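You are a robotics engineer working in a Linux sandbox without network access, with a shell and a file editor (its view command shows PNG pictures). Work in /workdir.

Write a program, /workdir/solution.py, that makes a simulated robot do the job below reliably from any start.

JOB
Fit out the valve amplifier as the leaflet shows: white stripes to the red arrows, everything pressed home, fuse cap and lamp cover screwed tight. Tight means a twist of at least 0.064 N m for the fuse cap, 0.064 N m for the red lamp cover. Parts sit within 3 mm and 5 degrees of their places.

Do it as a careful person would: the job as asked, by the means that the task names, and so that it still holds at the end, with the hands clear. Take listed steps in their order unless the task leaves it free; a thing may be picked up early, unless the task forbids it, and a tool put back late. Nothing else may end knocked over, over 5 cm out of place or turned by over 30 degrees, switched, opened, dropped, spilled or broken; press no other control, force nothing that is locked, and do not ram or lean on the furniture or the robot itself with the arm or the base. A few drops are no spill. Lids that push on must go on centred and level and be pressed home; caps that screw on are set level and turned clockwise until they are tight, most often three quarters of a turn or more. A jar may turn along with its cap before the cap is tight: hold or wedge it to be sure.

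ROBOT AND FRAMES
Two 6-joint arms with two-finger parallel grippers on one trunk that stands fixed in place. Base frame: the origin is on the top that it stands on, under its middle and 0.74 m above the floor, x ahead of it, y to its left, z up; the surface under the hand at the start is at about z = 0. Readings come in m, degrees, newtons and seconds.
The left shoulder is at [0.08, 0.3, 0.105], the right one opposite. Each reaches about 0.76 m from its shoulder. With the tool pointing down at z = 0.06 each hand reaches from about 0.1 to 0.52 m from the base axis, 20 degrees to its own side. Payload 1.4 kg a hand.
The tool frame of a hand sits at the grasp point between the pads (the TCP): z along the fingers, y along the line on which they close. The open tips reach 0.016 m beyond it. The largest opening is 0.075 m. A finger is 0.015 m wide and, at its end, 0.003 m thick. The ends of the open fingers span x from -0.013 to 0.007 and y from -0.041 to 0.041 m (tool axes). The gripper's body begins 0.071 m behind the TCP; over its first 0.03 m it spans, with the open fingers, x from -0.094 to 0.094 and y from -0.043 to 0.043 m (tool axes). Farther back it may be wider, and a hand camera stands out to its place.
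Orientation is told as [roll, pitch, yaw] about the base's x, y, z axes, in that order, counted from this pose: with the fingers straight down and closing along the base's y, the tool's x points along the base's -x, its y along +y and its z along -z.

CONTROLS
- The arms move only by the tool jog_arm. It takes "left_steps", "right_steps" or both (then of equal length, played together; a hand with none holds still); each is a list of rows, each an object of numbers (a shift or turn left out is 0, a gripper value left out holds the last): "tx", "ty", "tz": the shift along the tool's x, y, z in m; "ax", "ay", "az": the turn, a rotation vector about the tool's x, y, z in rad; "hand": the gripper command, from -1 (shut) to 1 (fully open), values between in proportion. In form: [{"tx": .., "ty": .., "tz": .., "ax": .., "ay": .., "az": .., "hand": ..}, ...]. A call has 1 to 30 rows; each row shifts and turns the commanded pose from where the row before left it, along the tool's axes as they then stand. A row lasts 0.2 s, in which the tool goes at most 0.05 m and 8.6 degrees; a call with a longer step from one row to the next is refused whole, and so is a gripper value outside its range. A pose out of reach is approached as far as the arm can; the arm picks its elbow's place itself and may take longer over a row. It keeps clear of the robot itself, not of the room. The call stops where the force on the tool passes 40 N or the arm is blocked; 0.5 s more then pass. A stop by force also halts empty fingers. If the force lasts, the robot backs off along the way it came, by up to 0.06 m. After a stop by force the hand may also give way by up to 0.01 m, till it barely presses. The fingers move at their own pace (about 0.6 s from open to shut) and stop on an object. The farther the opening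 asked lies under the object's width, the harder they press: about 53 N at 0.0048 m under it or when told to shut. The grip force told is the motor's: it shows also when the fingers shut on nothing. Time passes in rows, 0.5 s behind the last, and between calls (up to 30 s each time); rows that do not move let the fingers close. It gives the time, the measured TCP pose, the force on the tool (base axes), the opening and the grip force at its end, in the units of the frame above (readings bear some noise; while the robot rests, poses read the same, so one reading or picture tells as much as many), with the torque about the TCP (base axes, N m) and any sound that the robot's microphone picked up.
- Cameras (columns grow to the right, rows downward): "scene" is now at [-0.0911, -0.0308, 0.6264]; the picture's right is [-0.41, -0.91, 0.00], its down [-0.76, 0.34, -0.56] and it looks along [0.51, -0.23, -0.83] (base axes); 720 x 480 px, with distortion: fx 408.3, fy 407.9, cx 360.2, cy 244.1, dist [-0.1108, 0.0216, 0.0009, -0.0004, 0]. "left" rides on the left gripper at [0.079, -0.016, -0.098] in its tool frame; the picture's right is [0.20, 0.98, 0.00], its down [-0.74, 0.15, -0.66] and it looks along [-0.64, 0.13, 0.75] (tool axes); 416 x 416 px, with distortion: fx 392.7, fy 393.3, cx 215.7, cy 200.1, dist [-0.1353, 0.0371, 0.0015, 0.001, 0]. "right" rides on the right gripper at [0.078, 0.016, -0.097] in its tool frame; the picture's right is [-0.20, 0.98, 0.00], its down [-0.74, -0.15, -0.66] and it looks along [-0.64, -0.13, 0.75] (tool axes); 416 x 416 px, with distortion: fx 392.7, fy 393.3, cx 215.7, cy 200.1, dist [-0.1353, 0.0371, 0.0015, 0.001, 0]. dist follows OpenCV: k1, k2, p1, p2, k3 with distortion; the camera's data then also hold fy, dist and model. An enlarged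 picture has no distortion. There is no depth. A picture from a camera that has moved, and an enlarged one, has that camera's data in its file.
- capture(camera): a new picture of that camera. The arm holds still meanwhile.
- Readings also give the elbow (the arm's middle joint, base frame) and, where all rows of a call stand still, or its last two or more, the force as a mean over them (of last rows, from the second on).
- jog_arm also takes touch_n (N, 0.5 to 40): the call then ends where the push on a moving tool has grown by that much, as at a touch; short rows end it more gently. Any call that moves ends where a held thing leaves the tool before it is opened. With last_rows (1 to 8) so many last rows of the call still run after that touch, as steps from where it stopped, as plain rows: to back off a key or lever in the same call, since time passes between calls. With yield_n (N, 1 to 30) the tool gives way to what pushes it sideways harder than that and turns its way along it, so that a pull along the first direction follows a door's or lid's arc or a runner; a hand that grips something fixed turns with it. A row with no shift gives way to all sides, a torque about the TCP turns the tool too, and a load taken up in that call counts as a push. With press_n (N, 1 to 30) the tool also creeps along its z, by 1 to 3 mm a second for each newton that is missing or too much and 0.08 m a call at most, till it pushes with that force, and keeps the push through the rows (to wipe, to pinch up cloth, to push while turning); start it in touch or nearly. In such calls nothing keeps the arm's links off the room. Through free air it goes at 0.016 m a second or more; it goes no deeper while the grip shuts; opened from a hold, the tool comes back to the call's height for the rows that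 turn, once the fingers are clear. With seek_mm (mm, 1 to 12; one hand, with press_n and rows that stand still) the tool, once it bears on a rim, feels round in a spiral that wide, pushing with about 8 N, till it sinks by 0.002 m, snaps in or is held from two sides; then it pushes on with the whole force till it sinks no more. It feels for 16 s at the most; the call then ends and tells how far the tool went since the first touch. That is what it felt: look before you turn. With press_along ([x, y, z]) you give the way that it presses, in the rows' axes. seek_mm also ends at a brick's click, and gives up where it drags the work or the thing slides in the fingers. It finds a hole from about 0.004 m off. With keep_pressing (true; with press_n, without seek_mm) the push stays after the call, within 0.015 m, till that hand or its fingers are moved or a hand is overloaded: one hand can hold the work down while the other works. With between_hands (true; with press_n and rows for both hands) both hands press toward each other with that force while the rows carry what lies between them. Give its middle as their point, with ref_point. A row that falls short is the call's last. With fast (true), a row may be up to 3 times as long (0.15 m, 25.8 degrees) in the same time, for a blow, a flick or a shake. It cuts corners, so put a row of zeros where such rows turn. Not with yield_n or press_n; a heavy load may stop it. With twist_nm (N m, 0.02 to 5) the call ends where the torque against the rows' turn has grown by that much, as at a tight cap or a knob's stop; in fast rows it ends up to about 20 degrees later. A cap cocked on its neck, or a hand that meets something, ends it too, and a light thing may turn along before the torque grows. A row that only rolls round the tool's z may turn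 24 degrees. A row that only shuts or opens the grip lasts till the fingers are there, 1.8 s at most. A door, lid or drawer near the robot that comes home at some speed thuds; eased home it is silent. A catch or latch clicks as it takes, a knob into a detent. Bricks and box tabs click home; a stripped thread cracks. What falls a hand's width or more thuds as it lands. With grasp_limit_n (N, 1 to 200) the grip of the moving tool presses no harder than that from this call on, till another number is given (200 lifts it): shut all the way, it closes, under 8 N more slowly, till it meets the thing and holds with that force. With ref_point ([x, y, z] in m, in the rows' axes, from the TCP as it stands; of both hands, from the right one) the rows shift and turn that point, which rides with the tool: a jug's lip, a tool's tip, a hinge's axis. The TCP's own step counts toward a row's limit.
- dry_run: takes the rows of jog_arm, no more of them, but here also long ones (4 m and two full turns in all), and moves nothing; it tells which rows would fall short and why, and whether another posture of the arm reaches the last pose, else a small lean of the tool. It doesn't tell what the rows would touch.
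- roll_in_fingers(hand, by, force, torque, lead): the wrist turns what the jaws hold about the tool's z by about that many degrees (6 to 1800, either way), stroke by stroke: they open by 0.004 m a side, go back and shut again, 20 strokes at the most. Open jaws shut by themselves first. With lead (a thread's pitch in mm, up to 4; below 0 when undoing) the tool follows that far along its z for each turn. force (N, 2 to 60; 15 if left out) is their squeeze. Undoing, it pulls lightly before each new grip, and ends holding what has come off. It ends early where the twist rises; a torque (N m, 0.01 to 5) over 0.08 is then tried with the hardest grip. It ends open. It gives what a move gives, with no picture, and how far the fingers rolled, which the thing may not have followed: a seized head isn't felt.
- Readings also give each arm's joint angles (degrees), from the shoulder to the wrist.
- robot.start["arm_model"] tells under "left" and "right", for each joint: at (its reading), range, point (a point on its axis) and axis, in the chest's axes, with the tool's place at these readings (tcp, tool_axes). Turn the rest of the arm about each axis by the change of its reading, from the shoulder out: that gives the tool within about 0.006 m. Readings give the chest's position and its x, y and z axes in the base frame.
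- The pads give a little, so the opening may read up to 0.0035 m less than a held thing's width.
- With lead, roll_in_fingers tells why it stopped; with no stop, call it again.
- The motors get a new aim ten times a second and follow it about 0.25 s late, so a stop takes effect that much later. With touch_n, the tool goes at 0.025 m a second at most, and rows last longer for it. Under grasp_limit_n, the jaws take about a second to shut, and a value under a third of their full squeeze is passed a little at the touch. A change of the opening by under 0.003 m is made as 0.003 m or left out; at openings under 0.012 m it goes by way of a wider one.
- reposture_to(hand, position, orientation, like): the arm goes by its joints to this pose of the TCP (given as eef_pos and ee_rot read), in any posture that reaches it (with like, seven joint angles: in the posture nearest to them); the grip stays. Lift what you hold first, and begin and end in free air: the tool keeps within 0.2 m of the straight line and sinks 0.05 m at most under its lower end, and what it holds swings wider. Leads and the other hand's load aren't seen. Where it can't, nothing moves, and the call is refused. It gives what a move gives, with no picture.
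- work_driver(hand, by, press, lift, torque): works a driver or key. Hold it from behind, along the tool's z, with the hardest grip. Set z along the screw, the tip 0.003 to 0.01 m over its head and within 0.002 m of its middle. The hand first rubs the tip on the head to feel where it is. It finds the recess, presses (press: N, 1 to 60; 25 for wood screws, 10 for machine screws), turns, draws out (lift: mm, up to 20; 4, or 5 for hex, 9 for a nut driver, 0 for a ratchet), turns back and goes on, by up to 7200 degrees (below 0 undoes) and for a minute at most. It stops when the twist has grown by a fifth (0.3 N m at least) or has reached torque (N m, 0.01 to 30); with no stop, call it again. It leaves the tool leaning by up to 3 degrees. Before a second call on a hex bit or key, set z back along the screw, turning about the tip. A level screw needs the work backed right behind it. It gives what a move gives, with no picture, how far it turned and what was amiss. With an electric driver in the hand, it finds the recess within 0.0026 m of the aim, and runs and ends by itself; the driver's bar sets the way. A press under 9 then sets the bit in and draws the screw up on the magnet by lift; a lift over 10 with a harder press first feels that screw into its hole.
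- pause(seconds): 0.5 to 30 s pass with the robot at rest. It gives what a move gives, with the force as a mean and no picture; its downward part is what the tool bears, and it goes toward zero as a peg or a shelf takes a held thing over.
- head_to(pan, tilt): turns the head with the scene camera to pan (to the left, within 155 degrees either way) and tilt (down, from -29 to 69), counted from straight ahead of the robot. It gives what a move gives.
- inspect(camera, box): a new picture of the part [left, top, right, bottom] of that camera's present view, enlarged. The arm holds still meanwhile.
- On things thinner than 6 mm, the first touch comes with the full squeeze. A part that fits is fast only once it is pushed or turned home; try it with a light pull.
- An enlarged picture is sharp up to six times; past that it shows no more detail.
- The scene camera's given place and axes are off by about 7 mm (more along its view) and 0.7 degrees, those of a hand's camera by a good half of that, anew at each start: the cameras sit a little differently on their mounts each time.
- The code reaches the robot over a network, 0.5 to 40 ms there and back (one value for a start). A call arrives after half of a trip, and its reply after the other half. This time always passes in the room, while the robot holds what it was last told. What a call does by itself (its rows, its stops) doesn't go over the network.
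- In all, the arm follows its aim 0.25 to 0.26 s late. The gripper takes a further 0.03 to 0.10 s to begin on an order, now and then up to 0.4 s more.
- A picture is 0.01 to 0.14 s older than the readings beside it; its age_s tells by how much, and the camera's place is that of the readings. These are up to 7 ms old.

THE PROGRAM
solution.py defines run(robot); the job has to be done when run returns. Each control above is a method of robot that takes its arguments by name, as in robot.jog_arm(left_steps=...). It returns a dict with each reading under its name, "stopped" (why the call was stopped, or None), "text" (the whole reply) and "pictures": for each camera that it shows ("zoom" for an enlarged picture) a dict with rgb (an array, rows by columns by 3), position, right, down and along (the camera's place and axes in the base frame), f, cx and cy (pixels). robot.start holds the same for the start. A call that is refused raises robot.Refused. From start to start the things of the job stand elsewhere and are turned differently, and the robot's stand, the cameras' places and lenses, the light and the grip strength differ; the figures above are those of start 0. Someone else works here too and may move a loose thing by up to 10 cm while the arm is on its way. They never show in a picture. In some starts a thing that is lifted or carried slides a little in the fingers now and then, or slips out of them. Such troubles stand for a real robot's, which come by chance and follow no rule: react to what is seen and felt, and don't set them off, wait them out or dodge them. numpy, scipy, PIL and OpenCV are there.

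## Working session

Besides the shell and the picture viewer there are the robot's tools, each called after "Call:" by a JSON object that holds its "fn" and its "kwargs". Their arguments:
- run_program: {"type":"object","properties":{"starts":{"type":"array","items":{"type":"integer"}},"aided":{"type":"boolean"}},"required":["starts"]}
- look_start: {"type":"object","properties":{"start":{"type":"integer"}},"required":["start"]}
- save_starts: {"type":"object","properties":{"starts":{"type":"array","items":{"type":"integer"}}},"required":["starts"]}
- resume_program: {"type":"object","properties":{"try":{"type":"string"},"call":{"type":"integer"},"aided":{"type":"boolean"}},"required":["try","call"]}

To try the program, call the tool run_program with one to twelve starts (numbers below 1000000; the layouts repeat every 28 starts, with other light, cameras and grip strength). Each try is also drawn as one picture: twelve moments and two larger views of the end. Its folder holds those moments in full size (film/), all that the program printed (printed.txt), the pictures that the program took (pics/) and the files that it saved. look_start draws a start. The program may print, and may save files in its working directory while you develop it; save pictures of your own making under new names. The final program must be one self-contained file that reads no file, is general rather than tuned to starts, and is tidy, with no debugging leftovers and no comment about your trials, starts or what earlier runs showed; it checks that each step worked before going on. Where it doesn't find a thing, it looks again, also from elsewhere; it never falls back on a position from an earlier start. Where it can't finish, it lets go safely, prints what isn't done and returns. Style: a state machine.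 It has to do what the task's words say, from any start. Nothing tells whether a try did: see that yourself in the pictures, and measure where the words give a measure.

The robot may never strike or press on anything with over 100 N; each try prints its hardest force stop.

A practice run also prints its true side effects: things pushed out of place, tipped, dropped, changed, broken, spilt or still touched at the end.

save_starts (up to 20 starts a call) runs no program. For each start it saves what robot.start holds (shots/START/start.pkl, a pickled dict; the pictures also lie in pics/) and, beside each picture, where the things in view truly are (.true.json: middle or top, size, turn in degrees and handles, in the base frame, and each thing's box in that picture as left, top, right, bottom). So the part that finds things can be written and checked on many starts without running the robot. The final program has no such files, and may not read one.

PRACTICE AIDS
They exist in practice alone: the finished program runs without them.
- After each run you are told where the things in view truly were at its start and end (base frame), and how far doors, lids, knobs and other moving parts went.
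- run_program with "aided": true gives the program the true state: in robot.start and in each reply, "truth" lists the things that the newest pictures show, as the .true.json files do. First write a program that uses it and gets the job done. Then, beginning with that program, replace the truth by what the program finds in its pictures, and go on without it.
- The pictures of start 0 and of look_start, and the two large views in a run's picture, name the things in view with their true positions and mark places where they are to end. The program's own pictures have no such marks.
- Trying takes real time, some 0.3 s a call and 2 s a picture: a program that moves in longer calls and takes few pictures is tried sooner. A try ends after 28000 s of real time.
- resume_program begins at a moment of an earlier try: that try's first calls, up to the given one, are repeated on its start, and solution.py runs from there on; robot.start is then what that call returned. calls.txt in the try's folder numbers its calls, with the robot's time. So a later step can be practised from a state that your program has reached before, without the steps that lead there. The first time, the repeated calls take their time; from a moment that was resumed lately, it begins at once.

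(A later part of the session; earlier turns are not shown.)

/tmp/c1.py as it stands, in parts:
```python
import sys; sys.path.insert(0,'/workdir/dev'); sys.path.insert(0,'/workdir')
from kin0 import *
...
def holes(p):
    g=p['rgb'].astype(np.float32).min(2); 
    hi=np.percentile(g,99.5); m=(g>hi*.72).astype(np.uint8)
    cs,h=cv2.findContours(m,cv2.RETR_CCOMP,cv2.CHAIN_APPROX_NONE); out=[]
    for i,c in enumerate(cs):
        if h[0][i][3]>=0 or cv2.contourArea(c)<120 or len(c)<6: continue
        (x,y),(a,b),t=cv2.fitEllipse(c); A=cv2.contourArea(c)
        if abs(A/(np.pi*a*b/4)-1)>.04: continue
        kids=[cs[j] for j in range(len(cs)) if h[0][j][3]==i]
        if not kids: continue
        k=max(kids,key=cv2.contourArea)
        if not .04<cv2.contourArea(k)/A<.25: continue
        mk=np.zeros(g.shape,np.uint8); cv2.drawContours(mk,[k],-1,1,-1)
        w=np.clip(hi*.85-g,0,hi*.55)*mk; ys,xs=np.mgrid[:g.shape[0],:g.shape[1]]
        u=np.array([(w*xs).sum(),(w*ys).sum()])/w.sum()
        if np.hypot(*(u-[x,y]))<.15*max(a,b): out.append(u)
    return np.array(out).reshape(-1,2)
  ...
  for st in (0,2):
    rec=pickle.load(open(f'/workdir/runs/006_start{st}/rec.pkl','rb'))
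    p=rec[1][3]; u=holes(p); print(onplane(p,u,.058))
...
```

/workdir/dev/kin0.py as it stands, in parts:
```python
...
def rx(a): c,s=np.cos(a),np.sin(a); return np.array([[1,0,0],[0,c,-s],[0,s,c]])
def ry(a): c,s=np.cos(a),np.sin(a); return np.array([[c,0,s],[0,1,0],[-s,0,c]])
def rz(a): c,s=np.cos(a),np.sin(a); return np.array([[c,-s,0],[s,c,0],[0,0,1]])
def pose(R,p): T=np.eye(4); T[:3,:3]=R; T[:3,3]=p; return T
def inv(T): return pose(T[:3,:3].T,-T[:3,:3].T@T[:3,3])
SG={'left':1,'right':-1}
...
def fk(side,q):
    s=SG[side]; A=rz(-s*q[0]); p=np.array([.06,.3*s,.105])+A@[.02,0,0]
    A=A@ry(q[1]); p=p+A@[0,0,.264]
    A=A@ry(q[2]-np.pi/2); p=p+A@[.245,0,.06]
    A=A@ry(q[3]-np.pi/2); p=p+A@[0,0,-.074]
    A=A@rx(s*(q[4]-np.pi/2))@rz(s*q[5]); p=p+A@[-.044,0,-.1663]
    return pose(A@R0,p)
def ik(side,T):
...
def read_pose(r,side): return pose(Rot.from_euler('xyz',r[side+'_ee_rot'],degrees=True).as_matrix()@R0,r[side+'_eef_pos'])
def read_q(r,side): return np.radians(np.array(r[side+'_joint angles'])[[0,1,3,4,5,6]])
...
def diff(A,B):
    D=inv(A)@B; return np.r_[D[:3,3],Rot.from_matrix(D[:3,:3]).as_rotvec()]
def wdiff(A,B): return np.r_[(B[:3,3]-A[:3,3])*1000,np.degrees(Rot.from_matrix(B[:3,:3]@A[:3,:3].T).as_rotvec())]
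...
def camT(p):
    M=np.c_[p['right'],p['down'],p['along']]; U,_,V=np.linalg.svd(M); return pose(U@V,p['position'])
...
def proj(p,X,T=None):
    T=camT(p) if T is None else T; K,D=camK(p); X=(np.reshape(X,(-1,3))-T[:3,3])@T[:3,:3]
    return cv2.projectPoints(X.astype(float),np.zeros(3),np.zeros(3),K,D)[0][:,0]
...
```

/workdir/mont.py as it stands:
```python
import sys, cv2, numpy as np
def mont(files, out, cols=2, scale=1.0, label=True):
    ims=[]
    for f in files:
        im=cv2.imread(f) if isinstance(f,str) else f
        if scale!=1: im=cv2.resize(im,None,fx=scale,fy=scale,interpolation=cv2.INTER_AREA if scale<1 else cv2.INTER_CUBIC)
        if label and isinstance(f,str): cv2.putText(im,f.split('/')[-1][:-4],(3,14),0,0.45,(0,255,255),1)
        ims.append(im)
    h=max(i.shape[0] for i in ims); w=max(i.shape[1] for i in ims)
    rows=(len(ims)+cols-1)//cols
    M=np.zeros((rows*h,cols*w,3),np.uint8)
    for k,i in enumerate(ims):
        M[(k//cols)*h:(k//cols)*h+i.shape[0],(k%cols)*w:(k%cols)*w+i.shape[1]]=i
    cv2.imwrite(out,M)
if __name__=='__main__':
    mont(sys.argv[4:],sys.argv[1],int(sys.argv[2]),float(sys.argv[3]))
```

View /tmp/a.png

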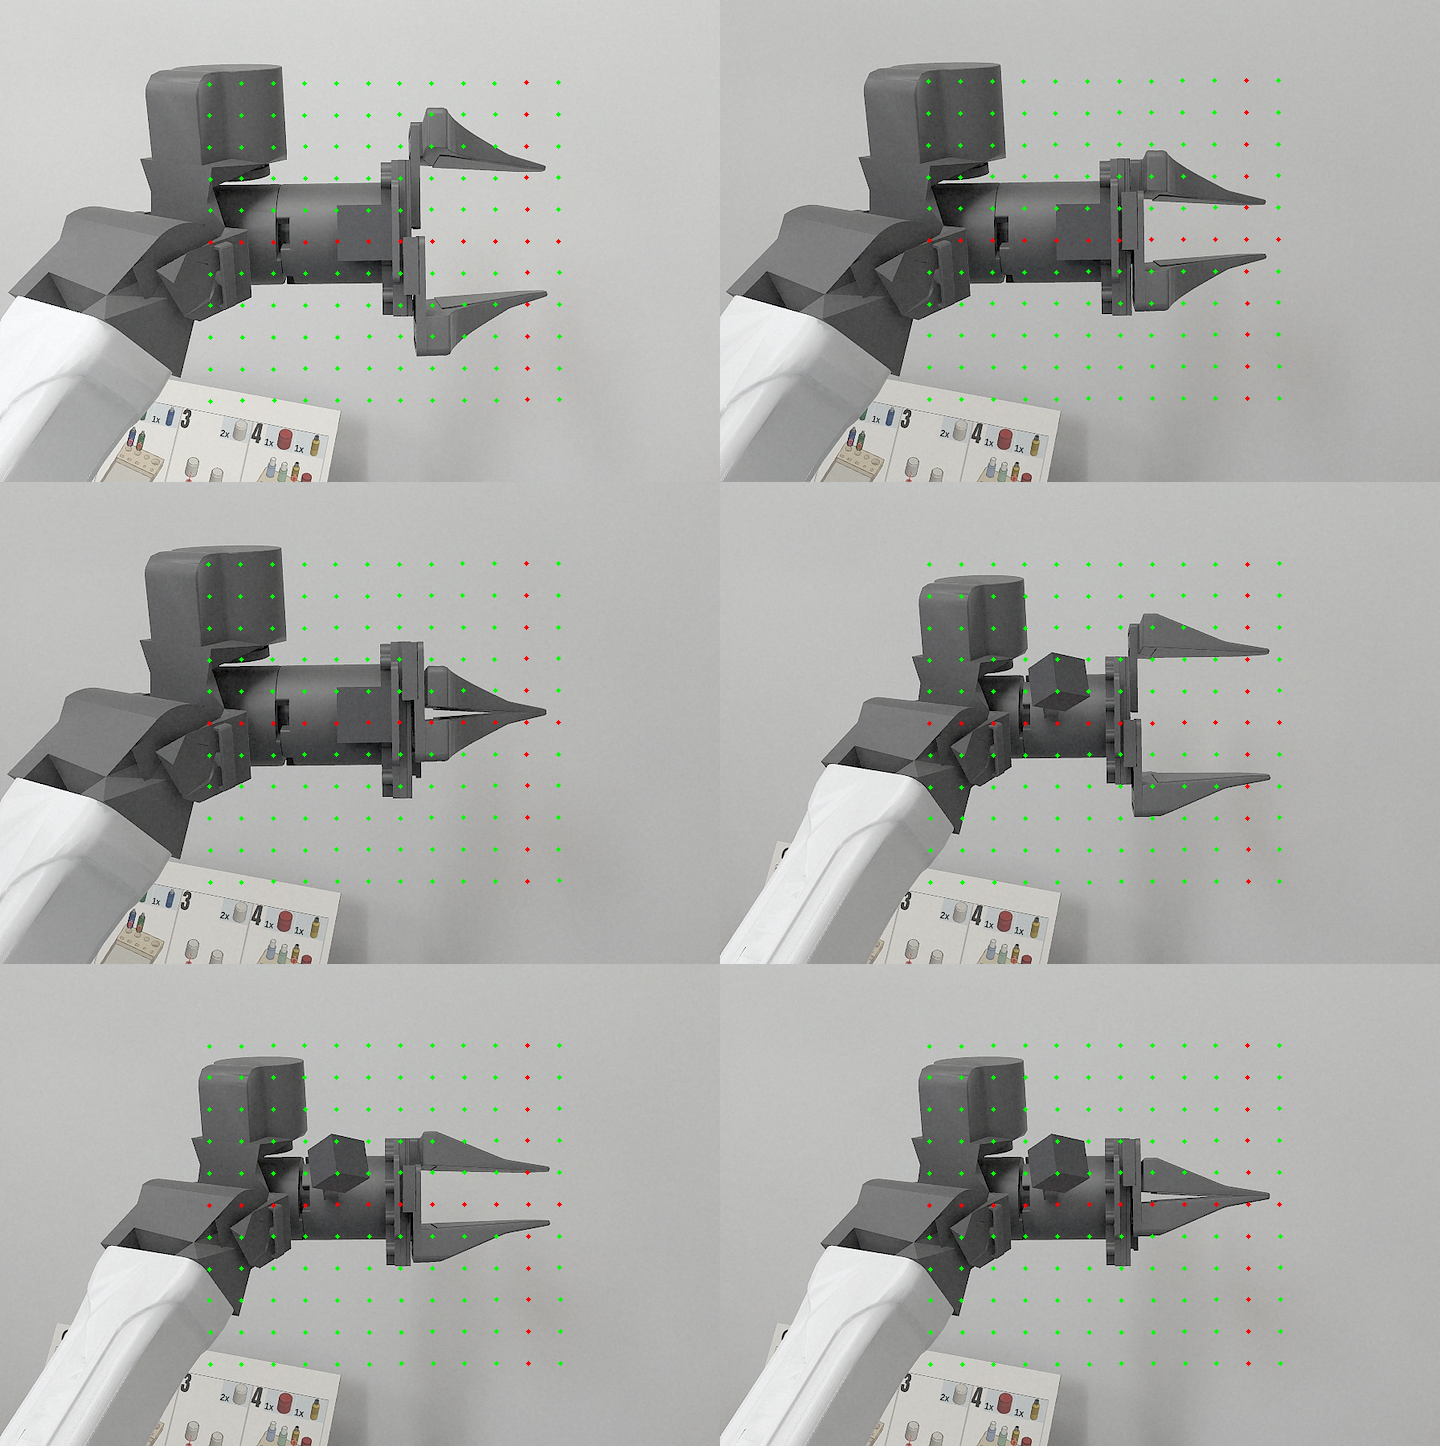

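```bash
cd /workdir; sed -i 's|if abs(A/(np.pi\*a\*b/4)-1)>.04|if abs(A/(np.pi*a*b/4+1e-9)-1)>.04|' /tmp/c1.py; rm /tmp/a.png; python3 /tmp/c1.py
```

```text
[[ 0.346  -0.14    0.058 ]
 [ 0.3454 -0.2018  0.058 ]
 [ 0.3448 -0.2634  0.058 ]
 [ 0.3441 -0.3368  0.058 ]
 [ 0.4089 -0.2418  0.058 ]
 [ 0.4082 -0.3073  0.058 ]]
[3, 3, 8, 8, 6, 6, 7, 6, 6, 6, 3, 3, 7, 7, 6, 4, 3, 4, 4, 6, 6, 4, 2, 6, 3, 7, 5, 5, 6, 2, 3, 3, 7, 4, 5, 7, 7, 5, 4, 8]
[[ 0.3382 -0.0373  0.058 ]
 [ 0.3384  0.0244  0.058 ]
 [ 0.3386  0.0982  0.058 ]
 [ 0.3388  0.1601  0.058 ]
 [ 0.339   0.2223  0.058 ]
 [ 0.402   0.0545  0.058 ]
 [ 0.4023  0.1204  0.058 ]
 [ 0.4025  0.1824  0.058 ]]
[7, 7, 4, 5, 8, 8, 4, 6, 4, 3, 8, 7, 7, 7, 5, 6, 7, 4, 4, 5, 6, 5, 5, 7, 3, 6, 0, 0, 0, 5, 4, 4, 6, 5, 8, 7, 7, 4, 5, 5, 3, 4, 3, 6, 5, 7, 3, 3, 5, 6, 5, 6]
```

View /tmp/a.png

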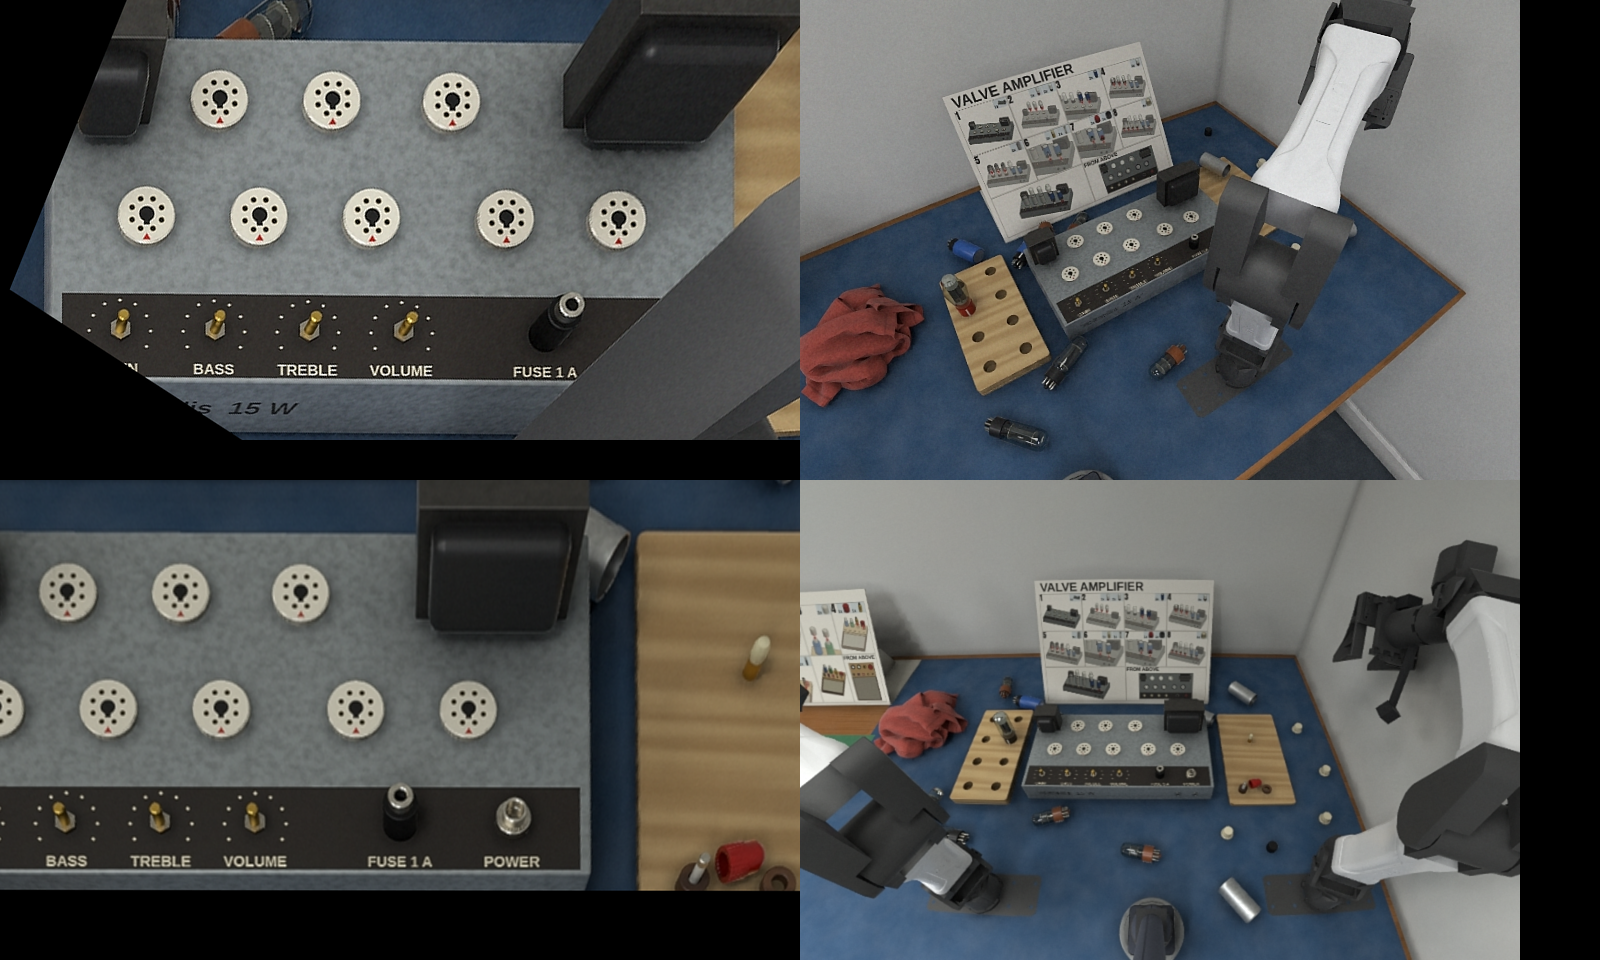

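```bash
cd /workdir; cat > /tmp/c2.py <<'E'
import sys; sys.path.insert(0,'/workdir/dev'); sys.path.insert(0,'/tmp')
from kin0 import *
from c1 import holes
from scipy.optimize import least_squares
from scipy.sparse import lil_matrix
SO=np.array([[-.002,y,.058] for y in (.14,.078,.016,-.058,-.12)]+[[.062,y,.058] for y in (.1,.038,-.028)])
DO=np.array([[-.063+.0172*np.cos(a),y+.0172*np.sin(a),.055] for y in (.156,.104,.052,0) for a in np.radians([-135,-90,-45,0,45,90,135])])
def mv(T,x): return T@pose(Rot.from_rotvec(x[3:]).as_matrix(),x[:3])
def dots(p):
    g=p['rgb'].astype(np.float32).min(2); d=cv2.GaussianBlur(g,(0,0),1.)-cv2.GaussianBlur(g,(0,0),3)
    bg=cv2.medianBlur(g.astype(np.uint8),11)
    ys,xs=np.nonzero((d==cv2.dilate(d,np.ones((5,5))))&(d>12)&(bg<90)); out=[]
    for y,x in zip(ys,xs):
        if min(x,y)<5 or max(x,y)>410: continue
        w=np.clip(g[y-3:y+4,x-3:x+4]-bg[y,x]-10,0,None); Y,X=np.mgrid[-3:4,-3:4]
        if w.sum()>0: out.append([x+(w*X).sum()/w.sum(),y+(w*Y).sum()/w.sum()])
    return np.array(out).reshape(-1,2)
V=[]
for st,c in ((0,[.345,-.28,0]),(2,[.345,.08,0])):
    for tag,S,r,p in pickle.load(open(f'/workdir/runs/006_start{st}/rec.pkl','rb')):
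        if tag!='cal': continue
        u=holes(p)
        if len(u)<4: continue
        T0=camT(p); T0[:3,3]-=c; pr=proj(p,SO,T0); best=None
        for i in range(len(u)):
            for j in range(8):
                sh=u[i]-pr[j]
                if np.hypot(*sh)>50: continue
                D=np.linalg.norm(u[:,None]-(pr+sh)[None],axis=2); s=np.minimum(D.min(1),20).sum()+.2*np.hypot(*sh)
                if best is None or s<best[0]: best=(s,D.argmin(1),D.min(1)<15)
        if best is None or best[2].sum()<4: continue
        idx=best[1][best[2]]; u=u[best[2]]
        x=least_squares(lambda x: np.r_[(proj(p,SO[idx],mv(T0,x))-u).ravel(),x[:3]*20,x[3:]*5],np.zeros(6)); T=mv(T0,x.x)
        d=dots(p); D=np.linalg.norm(proj(p,DO,T)[:,None]-d[None],axis=2); ok=D.min(1)<4
        V.append(dict(st=st,S=S,r=r,p={k:v for k,v in p.items() if k!='rgb'},T=T,c=np.array(c),idx=np.r_[idx,8+np.nonzero(ok)[0]],u=np.r_[u,d[D.argmin(1)[ok]]]))
print(len(V),[len(v['idx']) for v in V])
P0=np.r_[SO,DO]; n=len(P0)
def res(x):
    P=P0+x[:3*n].reshape(-1,3)
    return np.concatenate([(proj(v['p'],P[v['idx']],mv(v['T'],x[3*n+6*k:3*n+6*k+6]))-v['u']).ravel() for k,v in enumerate(V)]+[(x[:3*n]*np.repeat([300]*8+[100]*28,3))])
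m=sum(2*len(v['idx']) for v in V)+3*n; sp=lil_matrix((m,3*n+6*len(V))); i=0
for k,v in enumerate(V):
    for j in v['idx']: sp[i:i+2,3*j:3*j+3]=1; sp[i:i+2,3*n+6*k:3*n+6*k+6]=1; i+=2
for j in range(3*n): sp[i+j,j]=1
s=least_squares(res,np.zeros(sp.shape[1]),jac_sparsity=sp,loss='soft_l1',f_scale=.3,x_scale='jac',max_nfev=60,tr_options=dict(atol=1e-12,btol=1e-12))
print(np.median(abs(s.fun)),np.std(s.fun)); P=P0+s.x[:3*n].reshape(-1,3); print(P[:8]*1000); print(P[8:].reshape(4,7,3).mean(1)*1000); print((P[15:22]-P[15:22].mean(0))*1000)
for k,v in enumerate(V): v['T']=mv(v['T'],s.x[3*n+6*k:3*n+6*k+6])
pickle.dump((V,P),open('/tmp/V.pkl','wb'))
for v in V[::3]:
    Tt=v['T'].copy(); Tt[:3,3]+=v['c']; H=read_pose(v['r'],v['S']); Ht=Tt@inv(camT(v['p']))@H
    print(v['st'],v['S'][0],len(v['idx']),np.degrees(read_q(v['r'],v['S'])).round(0),wdiff(H,Ht).round(1),np.degrees(diff(H,Ht)[3:]).round(1))
E
time python3 /tmp/c2.py
```

```text
73 [10, 25, 23, 6, 16, 7, 15, 6, 17, 17, 9, 20, 16, 10, 22, 14, 9, 17, 18, 11, 13, 23, 13, 10, 16, 14, 14, 13, 9, 19, 14, 20, 6, 12, 22, 19, 6, 14, 8, 17, 13, 15, 14, 8, 14, 21, 13, 15, 6, 10, 8, 16, 16, 18, 21, 17, 4, 18, 13, 24, 15, 9, 4, 22, 19, 15, 25, 23, 18, 8, 13, 21, 15]
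0.060567292702138786 0.38644961455601246
[[  -2.1305  140.3752   58.4305]
 [  -2.1572   78.2166   58.3375]
 [  -2.1562   16.0791   58.2246]
 [  -2.218   -58.0295   58.1284]
 [  -2.2519 -120.143    58.1003]
 [  61.9547  100.3845   57.8786]
 [  61.9826   38.1736   57.8325]
 [  61.9382  -27.9679   57.7463]]
[[-60.0229 155.7114  54.9346]
 [-60.0215 103.6108  54.8092]
 [-59.7849  51.7522  54.13  ]
 [-60.3235  -0.7228  55.0826]]
[[-15.1407 -11.7731   0.1908]
 [ -3.4198 -18.5041  -0.1574]
 [ 11.3256  -9.9388  -0.225 ]
 [ 13.5584  -1.3694  -0.0532]
 [  9.1838  12.5514   0.1908]
 [ -3.4388  15.7122   0.079 ]
 [-12.0685  13.3218  -0.025 ]]
0 r 10 [ -39.  -34.  125.   62.   77. -107.] [-6.5 -8.2  8.1 -1.7 -0.5  0.7] [ 1.   0.9 -1.4]
0 r 6 [-35. -15. 110.  74.  80. -96.] [-4.6 -8.5  7.1 -1.6 -0.8  1.1] [ 1.3  0.7 -1.5]
0 r 15 [-21. -14. 110.  83.  72. -75.] [-3.5 -9.1  4.8 -1.6 -1.6  1.2] [ 1.8  0.4 -1.8]
0 r 17 [ 17. -32. 123.  71. 100. -27.] [-5.  -1.8  6.7 -0.8 -1.8  1. ] [ 1.6 -1.1 -1.1]
0 r 16 [ -3.  -9. 110.  76.  52.  22.] [-5.2  0.3  5.9 -1.4 -1.9  1.3] [ 0.8 -1.1 -2.3]
0 r 14 [  2. -16. 107.  82.  80.  48.] [-2.   6.4  7.7 -1.  -1.6  1.3] [-0.4 -1.6 -1.7]
0 r 18 [ -8. -27. 116.  74.  64.  58.] [-2.1  3.7  9.  -1.5 -1.5  0.7] [-0.4 -1.4 -1.7]
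0 r 23 [ 38. -30. 116.  76.  99.  73.] [-4.8 10.3  7.4 -0.3 -2.   0.8] [-1.1 -1.6 -1. ]
0 r 16 [  7.  -9. 112.  66.  63.  86.] [ 1.7  5.2  9.4 -1.2 -1.7  0.7] [-0.9 -1.3 -1.6]
0 r 13 [  4. -16.  98.  82.  88.  94.] [ 3.2  9.1  9.7 -1.2 -1.2  1. ] [-1.2 -0.9 -1.4]
2 l 14 [  24.  -23.  115.   57.   92. -106.] [ 5.6 13.2 -3.   1.2  0.7  1.1] [ 1.5  0.9 -0.5]
2 l 12 [ 41.   4.  86.  84.  92. -64.] [ 4.1 10.4 -2.7  1.5 -0.3  0.4] [ 0.1  1.6 -0.2]
2 l 6 [ 50.  12.  82.  72. 104. -55.] [ 4.3 12.9 -4.2  1.2 -0.4  1.2] [-0.1  1.6 -0.8]
2 l 17 [ 23.  -1.  92.  84.  75. -34.] [ 4.  10.6 -2.9  1.7  0.1  0.6] [-1.   1.4 -0.6]
2 l 14 [ 72.  -3. 110.  73. 126. -19.] [ 7.1 11.8 -2.6  0.5 -1.   0.9] [-0.9  1.  -0.7]
2 l 21 [ 85. -14. 114.  83. 124.  10.] [ 7.5  9.4 -2.8  0.2 -1.2  0.7] [-1.2  0.3 -0.6]
2 l 6 [40. 14. 82. 78. 86. 22.] [ 6.4 11.4 -4.6  1.2 -0.2  0.5] [-1.2  0.1 -0.5]
2 l 16 [47. 16. 77. 80. 97. 82.] [ 6.3 12.5 -5.3  1.  -0.6  0.4] [-0.5 -1.1 -0.3]
2 r 21 [ 61.  20.  72.  85. 112. -58.] [ 2.1 11.8  5.4  0.7 -1.2 -2.3] [0.7 0.6 2.5]
2 r 18 [ 63.   6.  99.  57. 119. -52.] [ 0.5 10.1  5.4  1.1 -0.7 -2.4] [0.6 0.6 2.6]
2 r 15 [ 72. -15. 115.  66. 125. -30.] [ 0.   9.9  4.8  1.6 -0.8 -2.2] [0.8 0.2 2.8]
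2 r 22 [47. 10. 84. 71. 66. 25.] [ 4.3  8.6  2.3 -0.9  0.1 -2.4] [ 1.  -0.7  2.3]
2 r 25 [47. -0. 90. 68. 68. 49.] [ 2.5  9.6  2.1 -0.4  0.2 -2.3] [ 0.4 -1.   2.1]
2 r 8 [49. 12. 85. 63. 84. 79.] [ 3.8 10.9  3.1  0.2 -0.2 -2.7] [-0.3 -1.   2.5]
2 r 15 [47. 15. 80. 58. 70. 95.] [ 2.6 11.1  2.  -0.4  0.2 -2.5] [-0.4 -1.2  2.2]
real	0m4.021s
user	0m3.968s
sys	0m0.249s
```

```bash
cd /workdir; cat > /tmp/c3.py <<'E'
import sys; sys.path.insert(0,'/workdir/dev'); sys.path.insert(0,'/tmp')
from kin0 import *
from c1 import holes
from scipy.optimize import least_squares
SO=np.array([[-.002,y,.058] for y in (.14,.078,.016,-.058,-.12)]+[[.062,y,.058] for y in (.1,.038,-.028)])
def mv(T,x): return T@pose(Rot.from_rotvec(x[3:]).as_matrix(),x[:3])
rec=pickle.load(open(f'/workdir/runs/006_start2/rec.pkl','rb')); p=rec[1][3]; u=holes(p)
T0=camT(p); T0[:3,3]-=[.341,.082,0]; idx=[4,3,2,1,0,7,6,5]
x=least_squares(lambda x: np.r_[(proj(p,SO[idx],mv(T0,x))-u).ravel(),x[:3]*20,x[3:]*20],np.zeros(6)); T=mv(T0,x.x); print(x.fun.round(2))
s=.00025; xs,ys=np.meshgrid(np.arange(-800,800)*-s,np.arange(-200,420)*-s)
X=np.stack([ys,xs,np.full(xs.shape,.055)],-1); uv=proj(p,X,T).reshape(xs.shape+(2,)).astype(np.float32)
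im=cv2.remap(p['rgb'][:,:,::-1],uv[...,0],uv[...,1],cv2.INTER_CUBIC); cv2.imwrite('/tmp/a.png',im)
g=im.min(2); n,l,st,c=cv2.connectedComponentsWithStats((g>110).astype(np.uint8))
for k in range(n):
    if 10<st[k,4]<70 and 370<c[k,1]<520 and c[k,0]<900: print(np.round([-(c[k,1]-200)*s*1000,-(c[k,0]-800)*s*1000],1),end='')
E
python3 /tmp/c3.py
```

```text
[ 0.   -0.   -0.02  0.   -0.04  0.01 -0.04  0.01 -0.01  0.04  0.   -0.02  0.04 -0.04  0.07 -0.   -0.14  0.04 -0.06  0.08  0.2  -0.06]
[-46.9 153.5][-46.9 101.7][-46.9  49.7][-46.9  -2.2][-49.1 162. ][-49.2 145.1][-49.2 110.1][-49.2  93.2][-49.2  58.2][-49.2  41.2][-49.2   6.2][-49.2 -10.6][-55.4 138.9][-55.4 116.4][-55.5  87. ][-55.4  64.4][-55.4  35. ][-55.5  12.4][-55.5 -16.9][-57.4   0.2][-63.8 136.6][-63.8 118.7][-63.8  84.6][-63.8  66.7][-63.8  32.8][-63.8  14.8][-63.8 -19.2][-72.2 138.8][-72.3 116.5][-72.3  87. ][-72.3  64.4][-72.3  35. ][-72.2  12.5][-72.2 -17. ]
```

View /tmp/a.png

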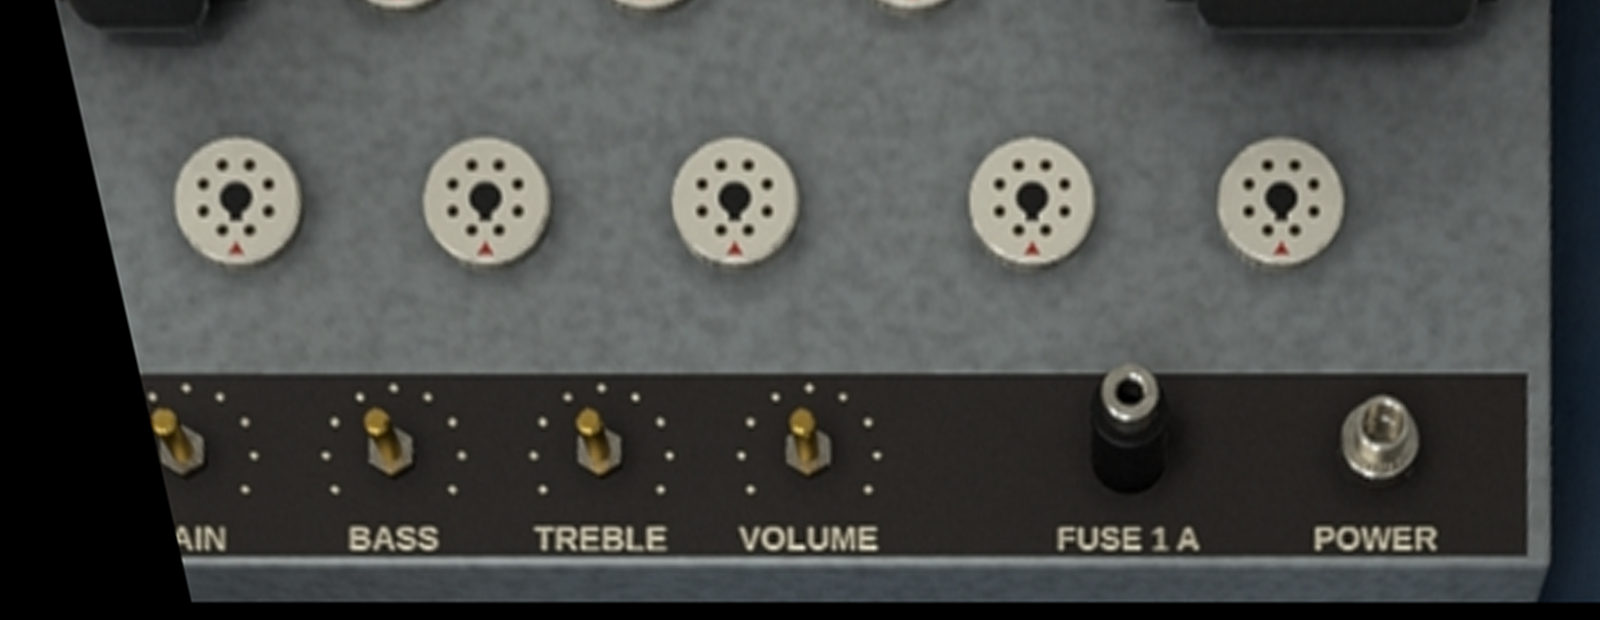

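```bash
cd /workdir; sed -i 's|^DO=.*|DO=np.array([[-.0638+.017*np.cos(a),y+.017*np.sin(a),.055] for y in (.154,.102,.05,-.002) for a in np.radians(np.arange(-120,121,30))])|; s|\[100\]\*28|[100]*36|; s|reshape(4,7,3)|reshape(4,9,3)|; s|print((P\[15:22\].*|print((P[17:26]-P[17:26].mean(0))[::2]*1000)|; s|^for v in V\[::3\]|for v in V[:0]|' /tmp/c2.py; python3 /tmp/c2.py
cat > /tmp/c4.py <<'E'
import sys; sys.path.insert(0,'/workdir/dev')
from kin0 import *
from scipy.optimize import least_squares
V,P=pickle.load(open('/tmp/V.pkl','rb'))
def E(x): return pose(Rot.from_rotvec(x[3:]).as_matrix(),x[:3])
def chain(side,q):
    s=SG[side]; p0=np.array([.06,.3*s,.105]); A=rz(-s*q[0]); p1=p0+A@[.02,0,0]; ay=A[:,1]
    A=A@ry(q[1]); p2=p1+A@[0,0,.264]
    A=A@ry(q[2]-np.pi/2); p3=p2+A@[.245,0,.06]
    A=A@ry(q[3]-np.pi/2); p4=p3+A@[0,0,-.074]; ax=A[:,0]*s
    A=A@rx(s*(q[4]-np.pi/2))@rz(s*q[5])
    return np.array([p0,p1,p2,p3,p4,p4]),np.array([[0,0,-s],ay,ay,ay,ax,A[:,2]*s]),A
def grav(side,q):
    p,a,A=chain(side,q); coms=[(p[1]+p[2])/2,(p[2]+p[3])/2,(p[3]+p[4])/2,p[4]+A@[0,0,-.07]]; ms=[1.3,1.,.8,.75]; first=[1,2,3,5]
    return np.array([sum(m*9.81*np.cross(c-p[j],[0,0,-1])@a[j] for c,m,f in zip(coms,ms,first) if f>=j) for j in range(6)])
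for key in ((0,'right'),(2,'left'),(2,'right')):
    vs=[v for v in V if (v['st'],v['S'])==key and len(v['idx'])>=12]; S=key[1]
    qs=[ik(S,read_pose(v['r'],S)) for v in vs]; X=[inv(read_pose(v['r'],S))@camT(v['p']) for v in vs]
    print(key,len(vs),'cam in tool spread',np.std([diff(X[0],x) for x in X],0)*1000); X0=X[0]; G=[grav(S,q) for q in qs]
    for name,mask in (('rigid',[0]*12),('offs',[1]*6+[0]*6),('offs+grav',[1]*6+[0,1,1,1,1,0])):
        mask=np.array(mask)
        def res(x):
            y=x[12:]*mask; out=[]
            for v,q,g in zip(vs,qs,G):
                H=fk(S,q+y[:6]+y[6:]*g); T=v['T'].copy(); T[:3,3]+=v['c']
                C=X0@E(x[6:12]); out.append(wdiff(E(x[:6])@H,T@inv(C))*[1,1,1,4,4,4])
            return np.r_[np.concatenate(out),x[:3]*50,x[3:6]*30,x[6:9]*50,x[9:12]*30,x[12:]*3]
        s=least_squares(res,np.zeros(24)); r=s.fun[:6*len(vs)].reshape(-1,6)/[1,1,1,4,4,4]
        print(' ',name,r.std(0).round(2),'W',(s.x[:3]*1000).round(1),np.degrees(s.x[3:6]).round(1),'C',(s.x[6:9]*1000).round(1),np.degrees(s.x[9:12]).round(1),'q',np.degrees(s.x[12:]).round(2))
    if key==(0,'right'):
        for q,g,e in zip(qs,G,r): print(np.degrees(q).round(0),g.round(1),e.round(1))
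E
python3 /tmp/c4.py
```

```text
73 [11, 41, 41, 6, 27, 21, 23, 6, 29, 27, 17, 34, 35, 20, 36, 30, 22, 41, 33, 23, 23, 41, 27, 24, 38, 28, 31, 26, 22, 34, 23, 43, 11, 27, 40, 43, 15, 31, 17, 36, 29, 36, 30, 20, 40, 33, 31, 27, 26, 19, 15, 31, 22, 30, 38, 31, 6, 35, 19, 42, 23, 11, 4, 37, 41, 25, 41, 39, 31, 16, 32, 31, 29]
0.04923257245246759 0.30247607055789133
[[  -2.2306  140.1505   58.4517]
 [  -2.2158   78.0388   58.3827]
 [  -2.1557   15.9549   58.2757]
 [  -2.1455  -58.0961   58.1901]
 [  -2.1194 -120.1694   58.147 ]
 [  61.8594  100.2436   57.8249]
 [  61.9287   38.0779   57.7938]
 [  61.9323  -28.0161   57.7128]]
[[-58.4283 154.0473  54.8717]
 [-58.3821 101.9815  54.8459]
 [-58.3327  49.9126  54.808 ]
 [-58.2784  -2.1197  54.7556]]
[[-13.6712 -14.7252   0.1373]
 [  3.2512 -14.6962  -0.0304]
 [ 11.853    0.001   -0.0468]
 [  3.2298  14.7514  -0.0237]
 [-13.7008  14.7285   0.0922]]
(0, 'right') 27 cam in tool spread [0.2747 0.2077 0.1757 0.5803 0.7042 0.4697]
  rigid [0.92 1.74 2.05 0.49 0.34 0.25] W [  8.6  -0.1 -11.4] [-0.6 -1.2 -0.1] C [ -1.9   0.7 -14.7] [-0.2  0.7 -1. ] q [0. 0. 0. 0. 0. 0. 0. 0. 0. 0. 0. 0.]
  offs [0.29 0.42 0.28 0.13 0.08 0.16] W [-1.3  3.1  1.2] [ 0.2 -0.1 -0. ] C [  0.7  -1.2 -12.2] [-0.1 -0.1 -0.1] q [ 0.37  0.19  0.12 -1.52  1.1  -1.02  0.    0.    0.    0.    0.    0.  ]
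  offs+grav [0.31 0.42 0.19 0.1  0.07 0.16] W [-0.5  3.3  3.7] [ 0.3 -0.5  0. ] C [  0.7  -1.9 -11.2] [-0.  -0.1 -0.1] q [ 0.32  0.12  0.37 -1.89  1.1  -1.04 -0.    0.05  0.04  0.49  0.94  0.  ]
[ -27.  -12.  103.   79.   89. -108.] [ 0.   3.5  5.2  0.2  0.  -0. ] [-0.1 -0.  -0.3  0.2 -0.1 -0.1]
[ -14.  -25.  114.   78.   81. -102.] [ 0.   1.7  5.2  0.3  0.1 -0. ] [-0.1 -0.5  0.4 -0.2  0.1 -0.2]
[ -6. -29. 120.  68.  89. -86.] [ 0.   1.4  5.4  0.5  0.  -0. ] [ 0.6  0.3 -0.3  0.1  0.1 -0.1]
[  3.  -3. 100.  76.  84. -83.] [ 0.   4.8  5.2  0.1  0.1 -0. ] [ 0.3  0.   0.1  0.1  0.1 -0.2]
[-21. -14. 110.  83.  72. -75.] [ 0.   3.1  5.1  0.   0.2 -0. ] [-0.3  0.3  0.1 -0.2 -0.1  0.1]
[ 39. -25. 124.  69. 122. -38.] [ 0.   1.9  5.3  0.2 -0.3  0. ] [ 0.2  0.1 -0.1 -0.1  0.  -0.1]
[ 17. -32. 123.  71. 100. -27.] [ 0.   1.   5.4  0.4 -0.1 -0. ] [ 0.2  0.1 -0.3  0.1 -0.   0.1]
[-22.  -4. 100.  85.  69.   8.] [0.  4.4 5.  0.  0.2 0. ] [ 0.3  0.1 -0.1 -0.1 -0.1  0.2]
[  3. -28. 113.  84.  64.  13.] [ 0.   1.2  5.1  0.2  0.2 -0. ] [ 0.1 -0.2  0.2  0.   0.  -0.1]
[ -3.  -9. 110.  76.  51.  22.] [0.  3.9 5.1 0.1 0.3 0. ] [-0.5  0.3 -0.2 -0.   0.   0.2]
[-31. -15. 113.  77.  53.  31.] [0.  3.  5.2 0.1 0.3 0. ] [-0.3  0.3  0.1  0.1 -0.1  0.2]
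[  3. -34. 113.  81.  65.  43.] [0.  0.5 5.1 0.4 0.2 0. ] [-0.  -0.4  0.4  0.1  0.1 -0.1]
[  2. -16. 107.  83.  80.  48.] [0.  2.8 5.1 0.2 0.1 0. ] [-0.6  0.6 -0.   0.1  0.   0.2]
[ -7.  -9. 103.  84.  79.  54.] [ 0.   3.8  5.1  0.1  0.1 -0. ] [-0.3  0.2 -0.2 -0.2 -0.   0.2]
[ 38. -21. 114.  79. 107.  55.] [ 0.   2.2  5.2  0.2 -0.1 -0. ] [-0.1  0.1 -0.   0.  -0.  -0.1]
[ -8. -27. 116.  74.  64.  58.] [ 0.   1.6  5.3  0.4  0.2 -0. ] [ 0.3 -0.9  0.3 -0.   0.1 -0.1]
[ -4. -11. 103.  74.  77.  59.] [0.  3.7 5.3 0.3 0.1 0. ] [ 0.2 -0.8 -0.   0.  -0.1 -0.1]
[-32. -31. 113.  74.  57.  60.] [ 0.   1.   5.2  0.5  0.3 -0. ] [-0.   0.3  0.3  0.   0.1  0.2]
[ 38. -30. 116.  76.  99.  73.] [ 0.   1.1  5.2  0.4 -0.1 -0. ] [-0.6  0.4 -0.   0.1 -0.1 -0. ]
[ 11. -17. 113.  64.  85.  81.] [ 0.   3.1  5.5  0.5  0.  -0. ] [ 0.4 -0.3  0.   0.  -0.  -0. ]
[-32. -15. 118.  67.  58.  83.] [0.  3.2 5.3 0.2 0.3 0. ] [-0.2  0.3 -0.1 -0.  -0.1  0.2]
[  7.  -9. 112.  66.  63.  86.] [ 0.   4.   5.3  0.2  0.2 -0. ] [ 0.6 -1.  -0.  -0.   0.1 -0.3]
[  7. -21. 115.  61.  67.  90.] [ 0.   2.6  5.5  0.5  0.2 -0. ] [0.  0.5 0.1 0.  0.  0.1]
[ 23.   3.  90.  84. 101.  92.] [ 0.   5.5  5.   0.1 -0.1  0. ] [-0.  -0.3 -0.2 -0.   0.  -0.1]
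[  4. -16.  98.  82.  88.  94.] [0.  2.8 5.1 0.4 0.  0. ] [-0.2  0.4  0.  -0.2  0.1  0.1]
[  5. -26. 119.  67. 100. 104.] [ 0.   1.9  5.4  0.5 -0.1  0. ] [-0.2  0.   0.1 -0.   0.1 -0. ]
[ 29. -25. 111.  64.  89. 106.] [ 0.   2.   5.5  0.7  0.  -0. ] [ 0.4 -0.1 -0.1 -0.1 -0.  -0.2]
(2, 'left') 23 cam in tool spread [0.2711 0.2253 0.2392 0.8733 0.7479 0.9893]
  rigid [0.69 1.23 1.29 0.26 0.35 0.25] W [ 6.1 17.7 -4.6] [ 1.4 -0.4 -0.1] C [-2.5 -0.9  4.2] [ 0.1  0.6 -0.8] q [0. 0. 0. 0. 0. 0. 0. 0. 0. 0. 0. 0.]
  offs [0.5  0.74 0.41 0.13 0.17 0.21] W [ 4.2 13.  -1.7] [ 0.5  0.2 -0.1] C [-0.4 -0.1  3.3] [ 0.1 -0.1 -0.1] q [ 0.25 -0.01  0.05  0.21  1.18  1.02  0.    0.    0.    0.    0.    0.  ]
  offs+grav [0.56 0.57 0.39 0.11 0.14 0.19] W [ 4.7 12.8  3.3] [ 0.2 -0.3 -0.1] C [-0.5 -1.6  5.4] [ 0.3 -0.1 -0.1] q [ 0.24  0.3   0.21 -0.32  1.14  1.04 -0.    0.03  0.04  0.92  1.08  0.  ]
(2, 'right') 16 cam in tool spread [0.2537 0.2447 0.183  0.817  1.0465 0.7452]
  rigid [0.91 0.9  1.75 0.28 0.16 0.25] W [ 7.4  8.8 -6.7] [-0.5 -1.   0.4] C [ 3.7  2.5 -5.3] [-0.1 -1.7  2.5] q [0. 0. 0. 0. 0. 0. 0. 0. 0. 0. 0. 0.]
  offs [0.54 0.62 0.32 0.13 0.13 0.13] W [ 1.7  9.2 -2.4] [-0.6  0.4  0.2] C [-2.1  2.6 -4.7] [0.1 0.3 0.3] q [ 0.36 -0.53  0.08 -0.5   1.23  2.7   0.    0.    0.    0.    0.    0.  ]
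  offs+grav [0.61 0.51 0.24 0.12 0.1  0.13] W [ 2.5 11.5  1.7] [ 0.1 -0.   0.2] C [-2.   1.9 -3.5] [0.2 0.3 0.3] q [ 0.26 -0.42  0.53 -0.7   1.28  2.64 -0.    0.05 -0.02  0.6   1.23  0.  ]
```

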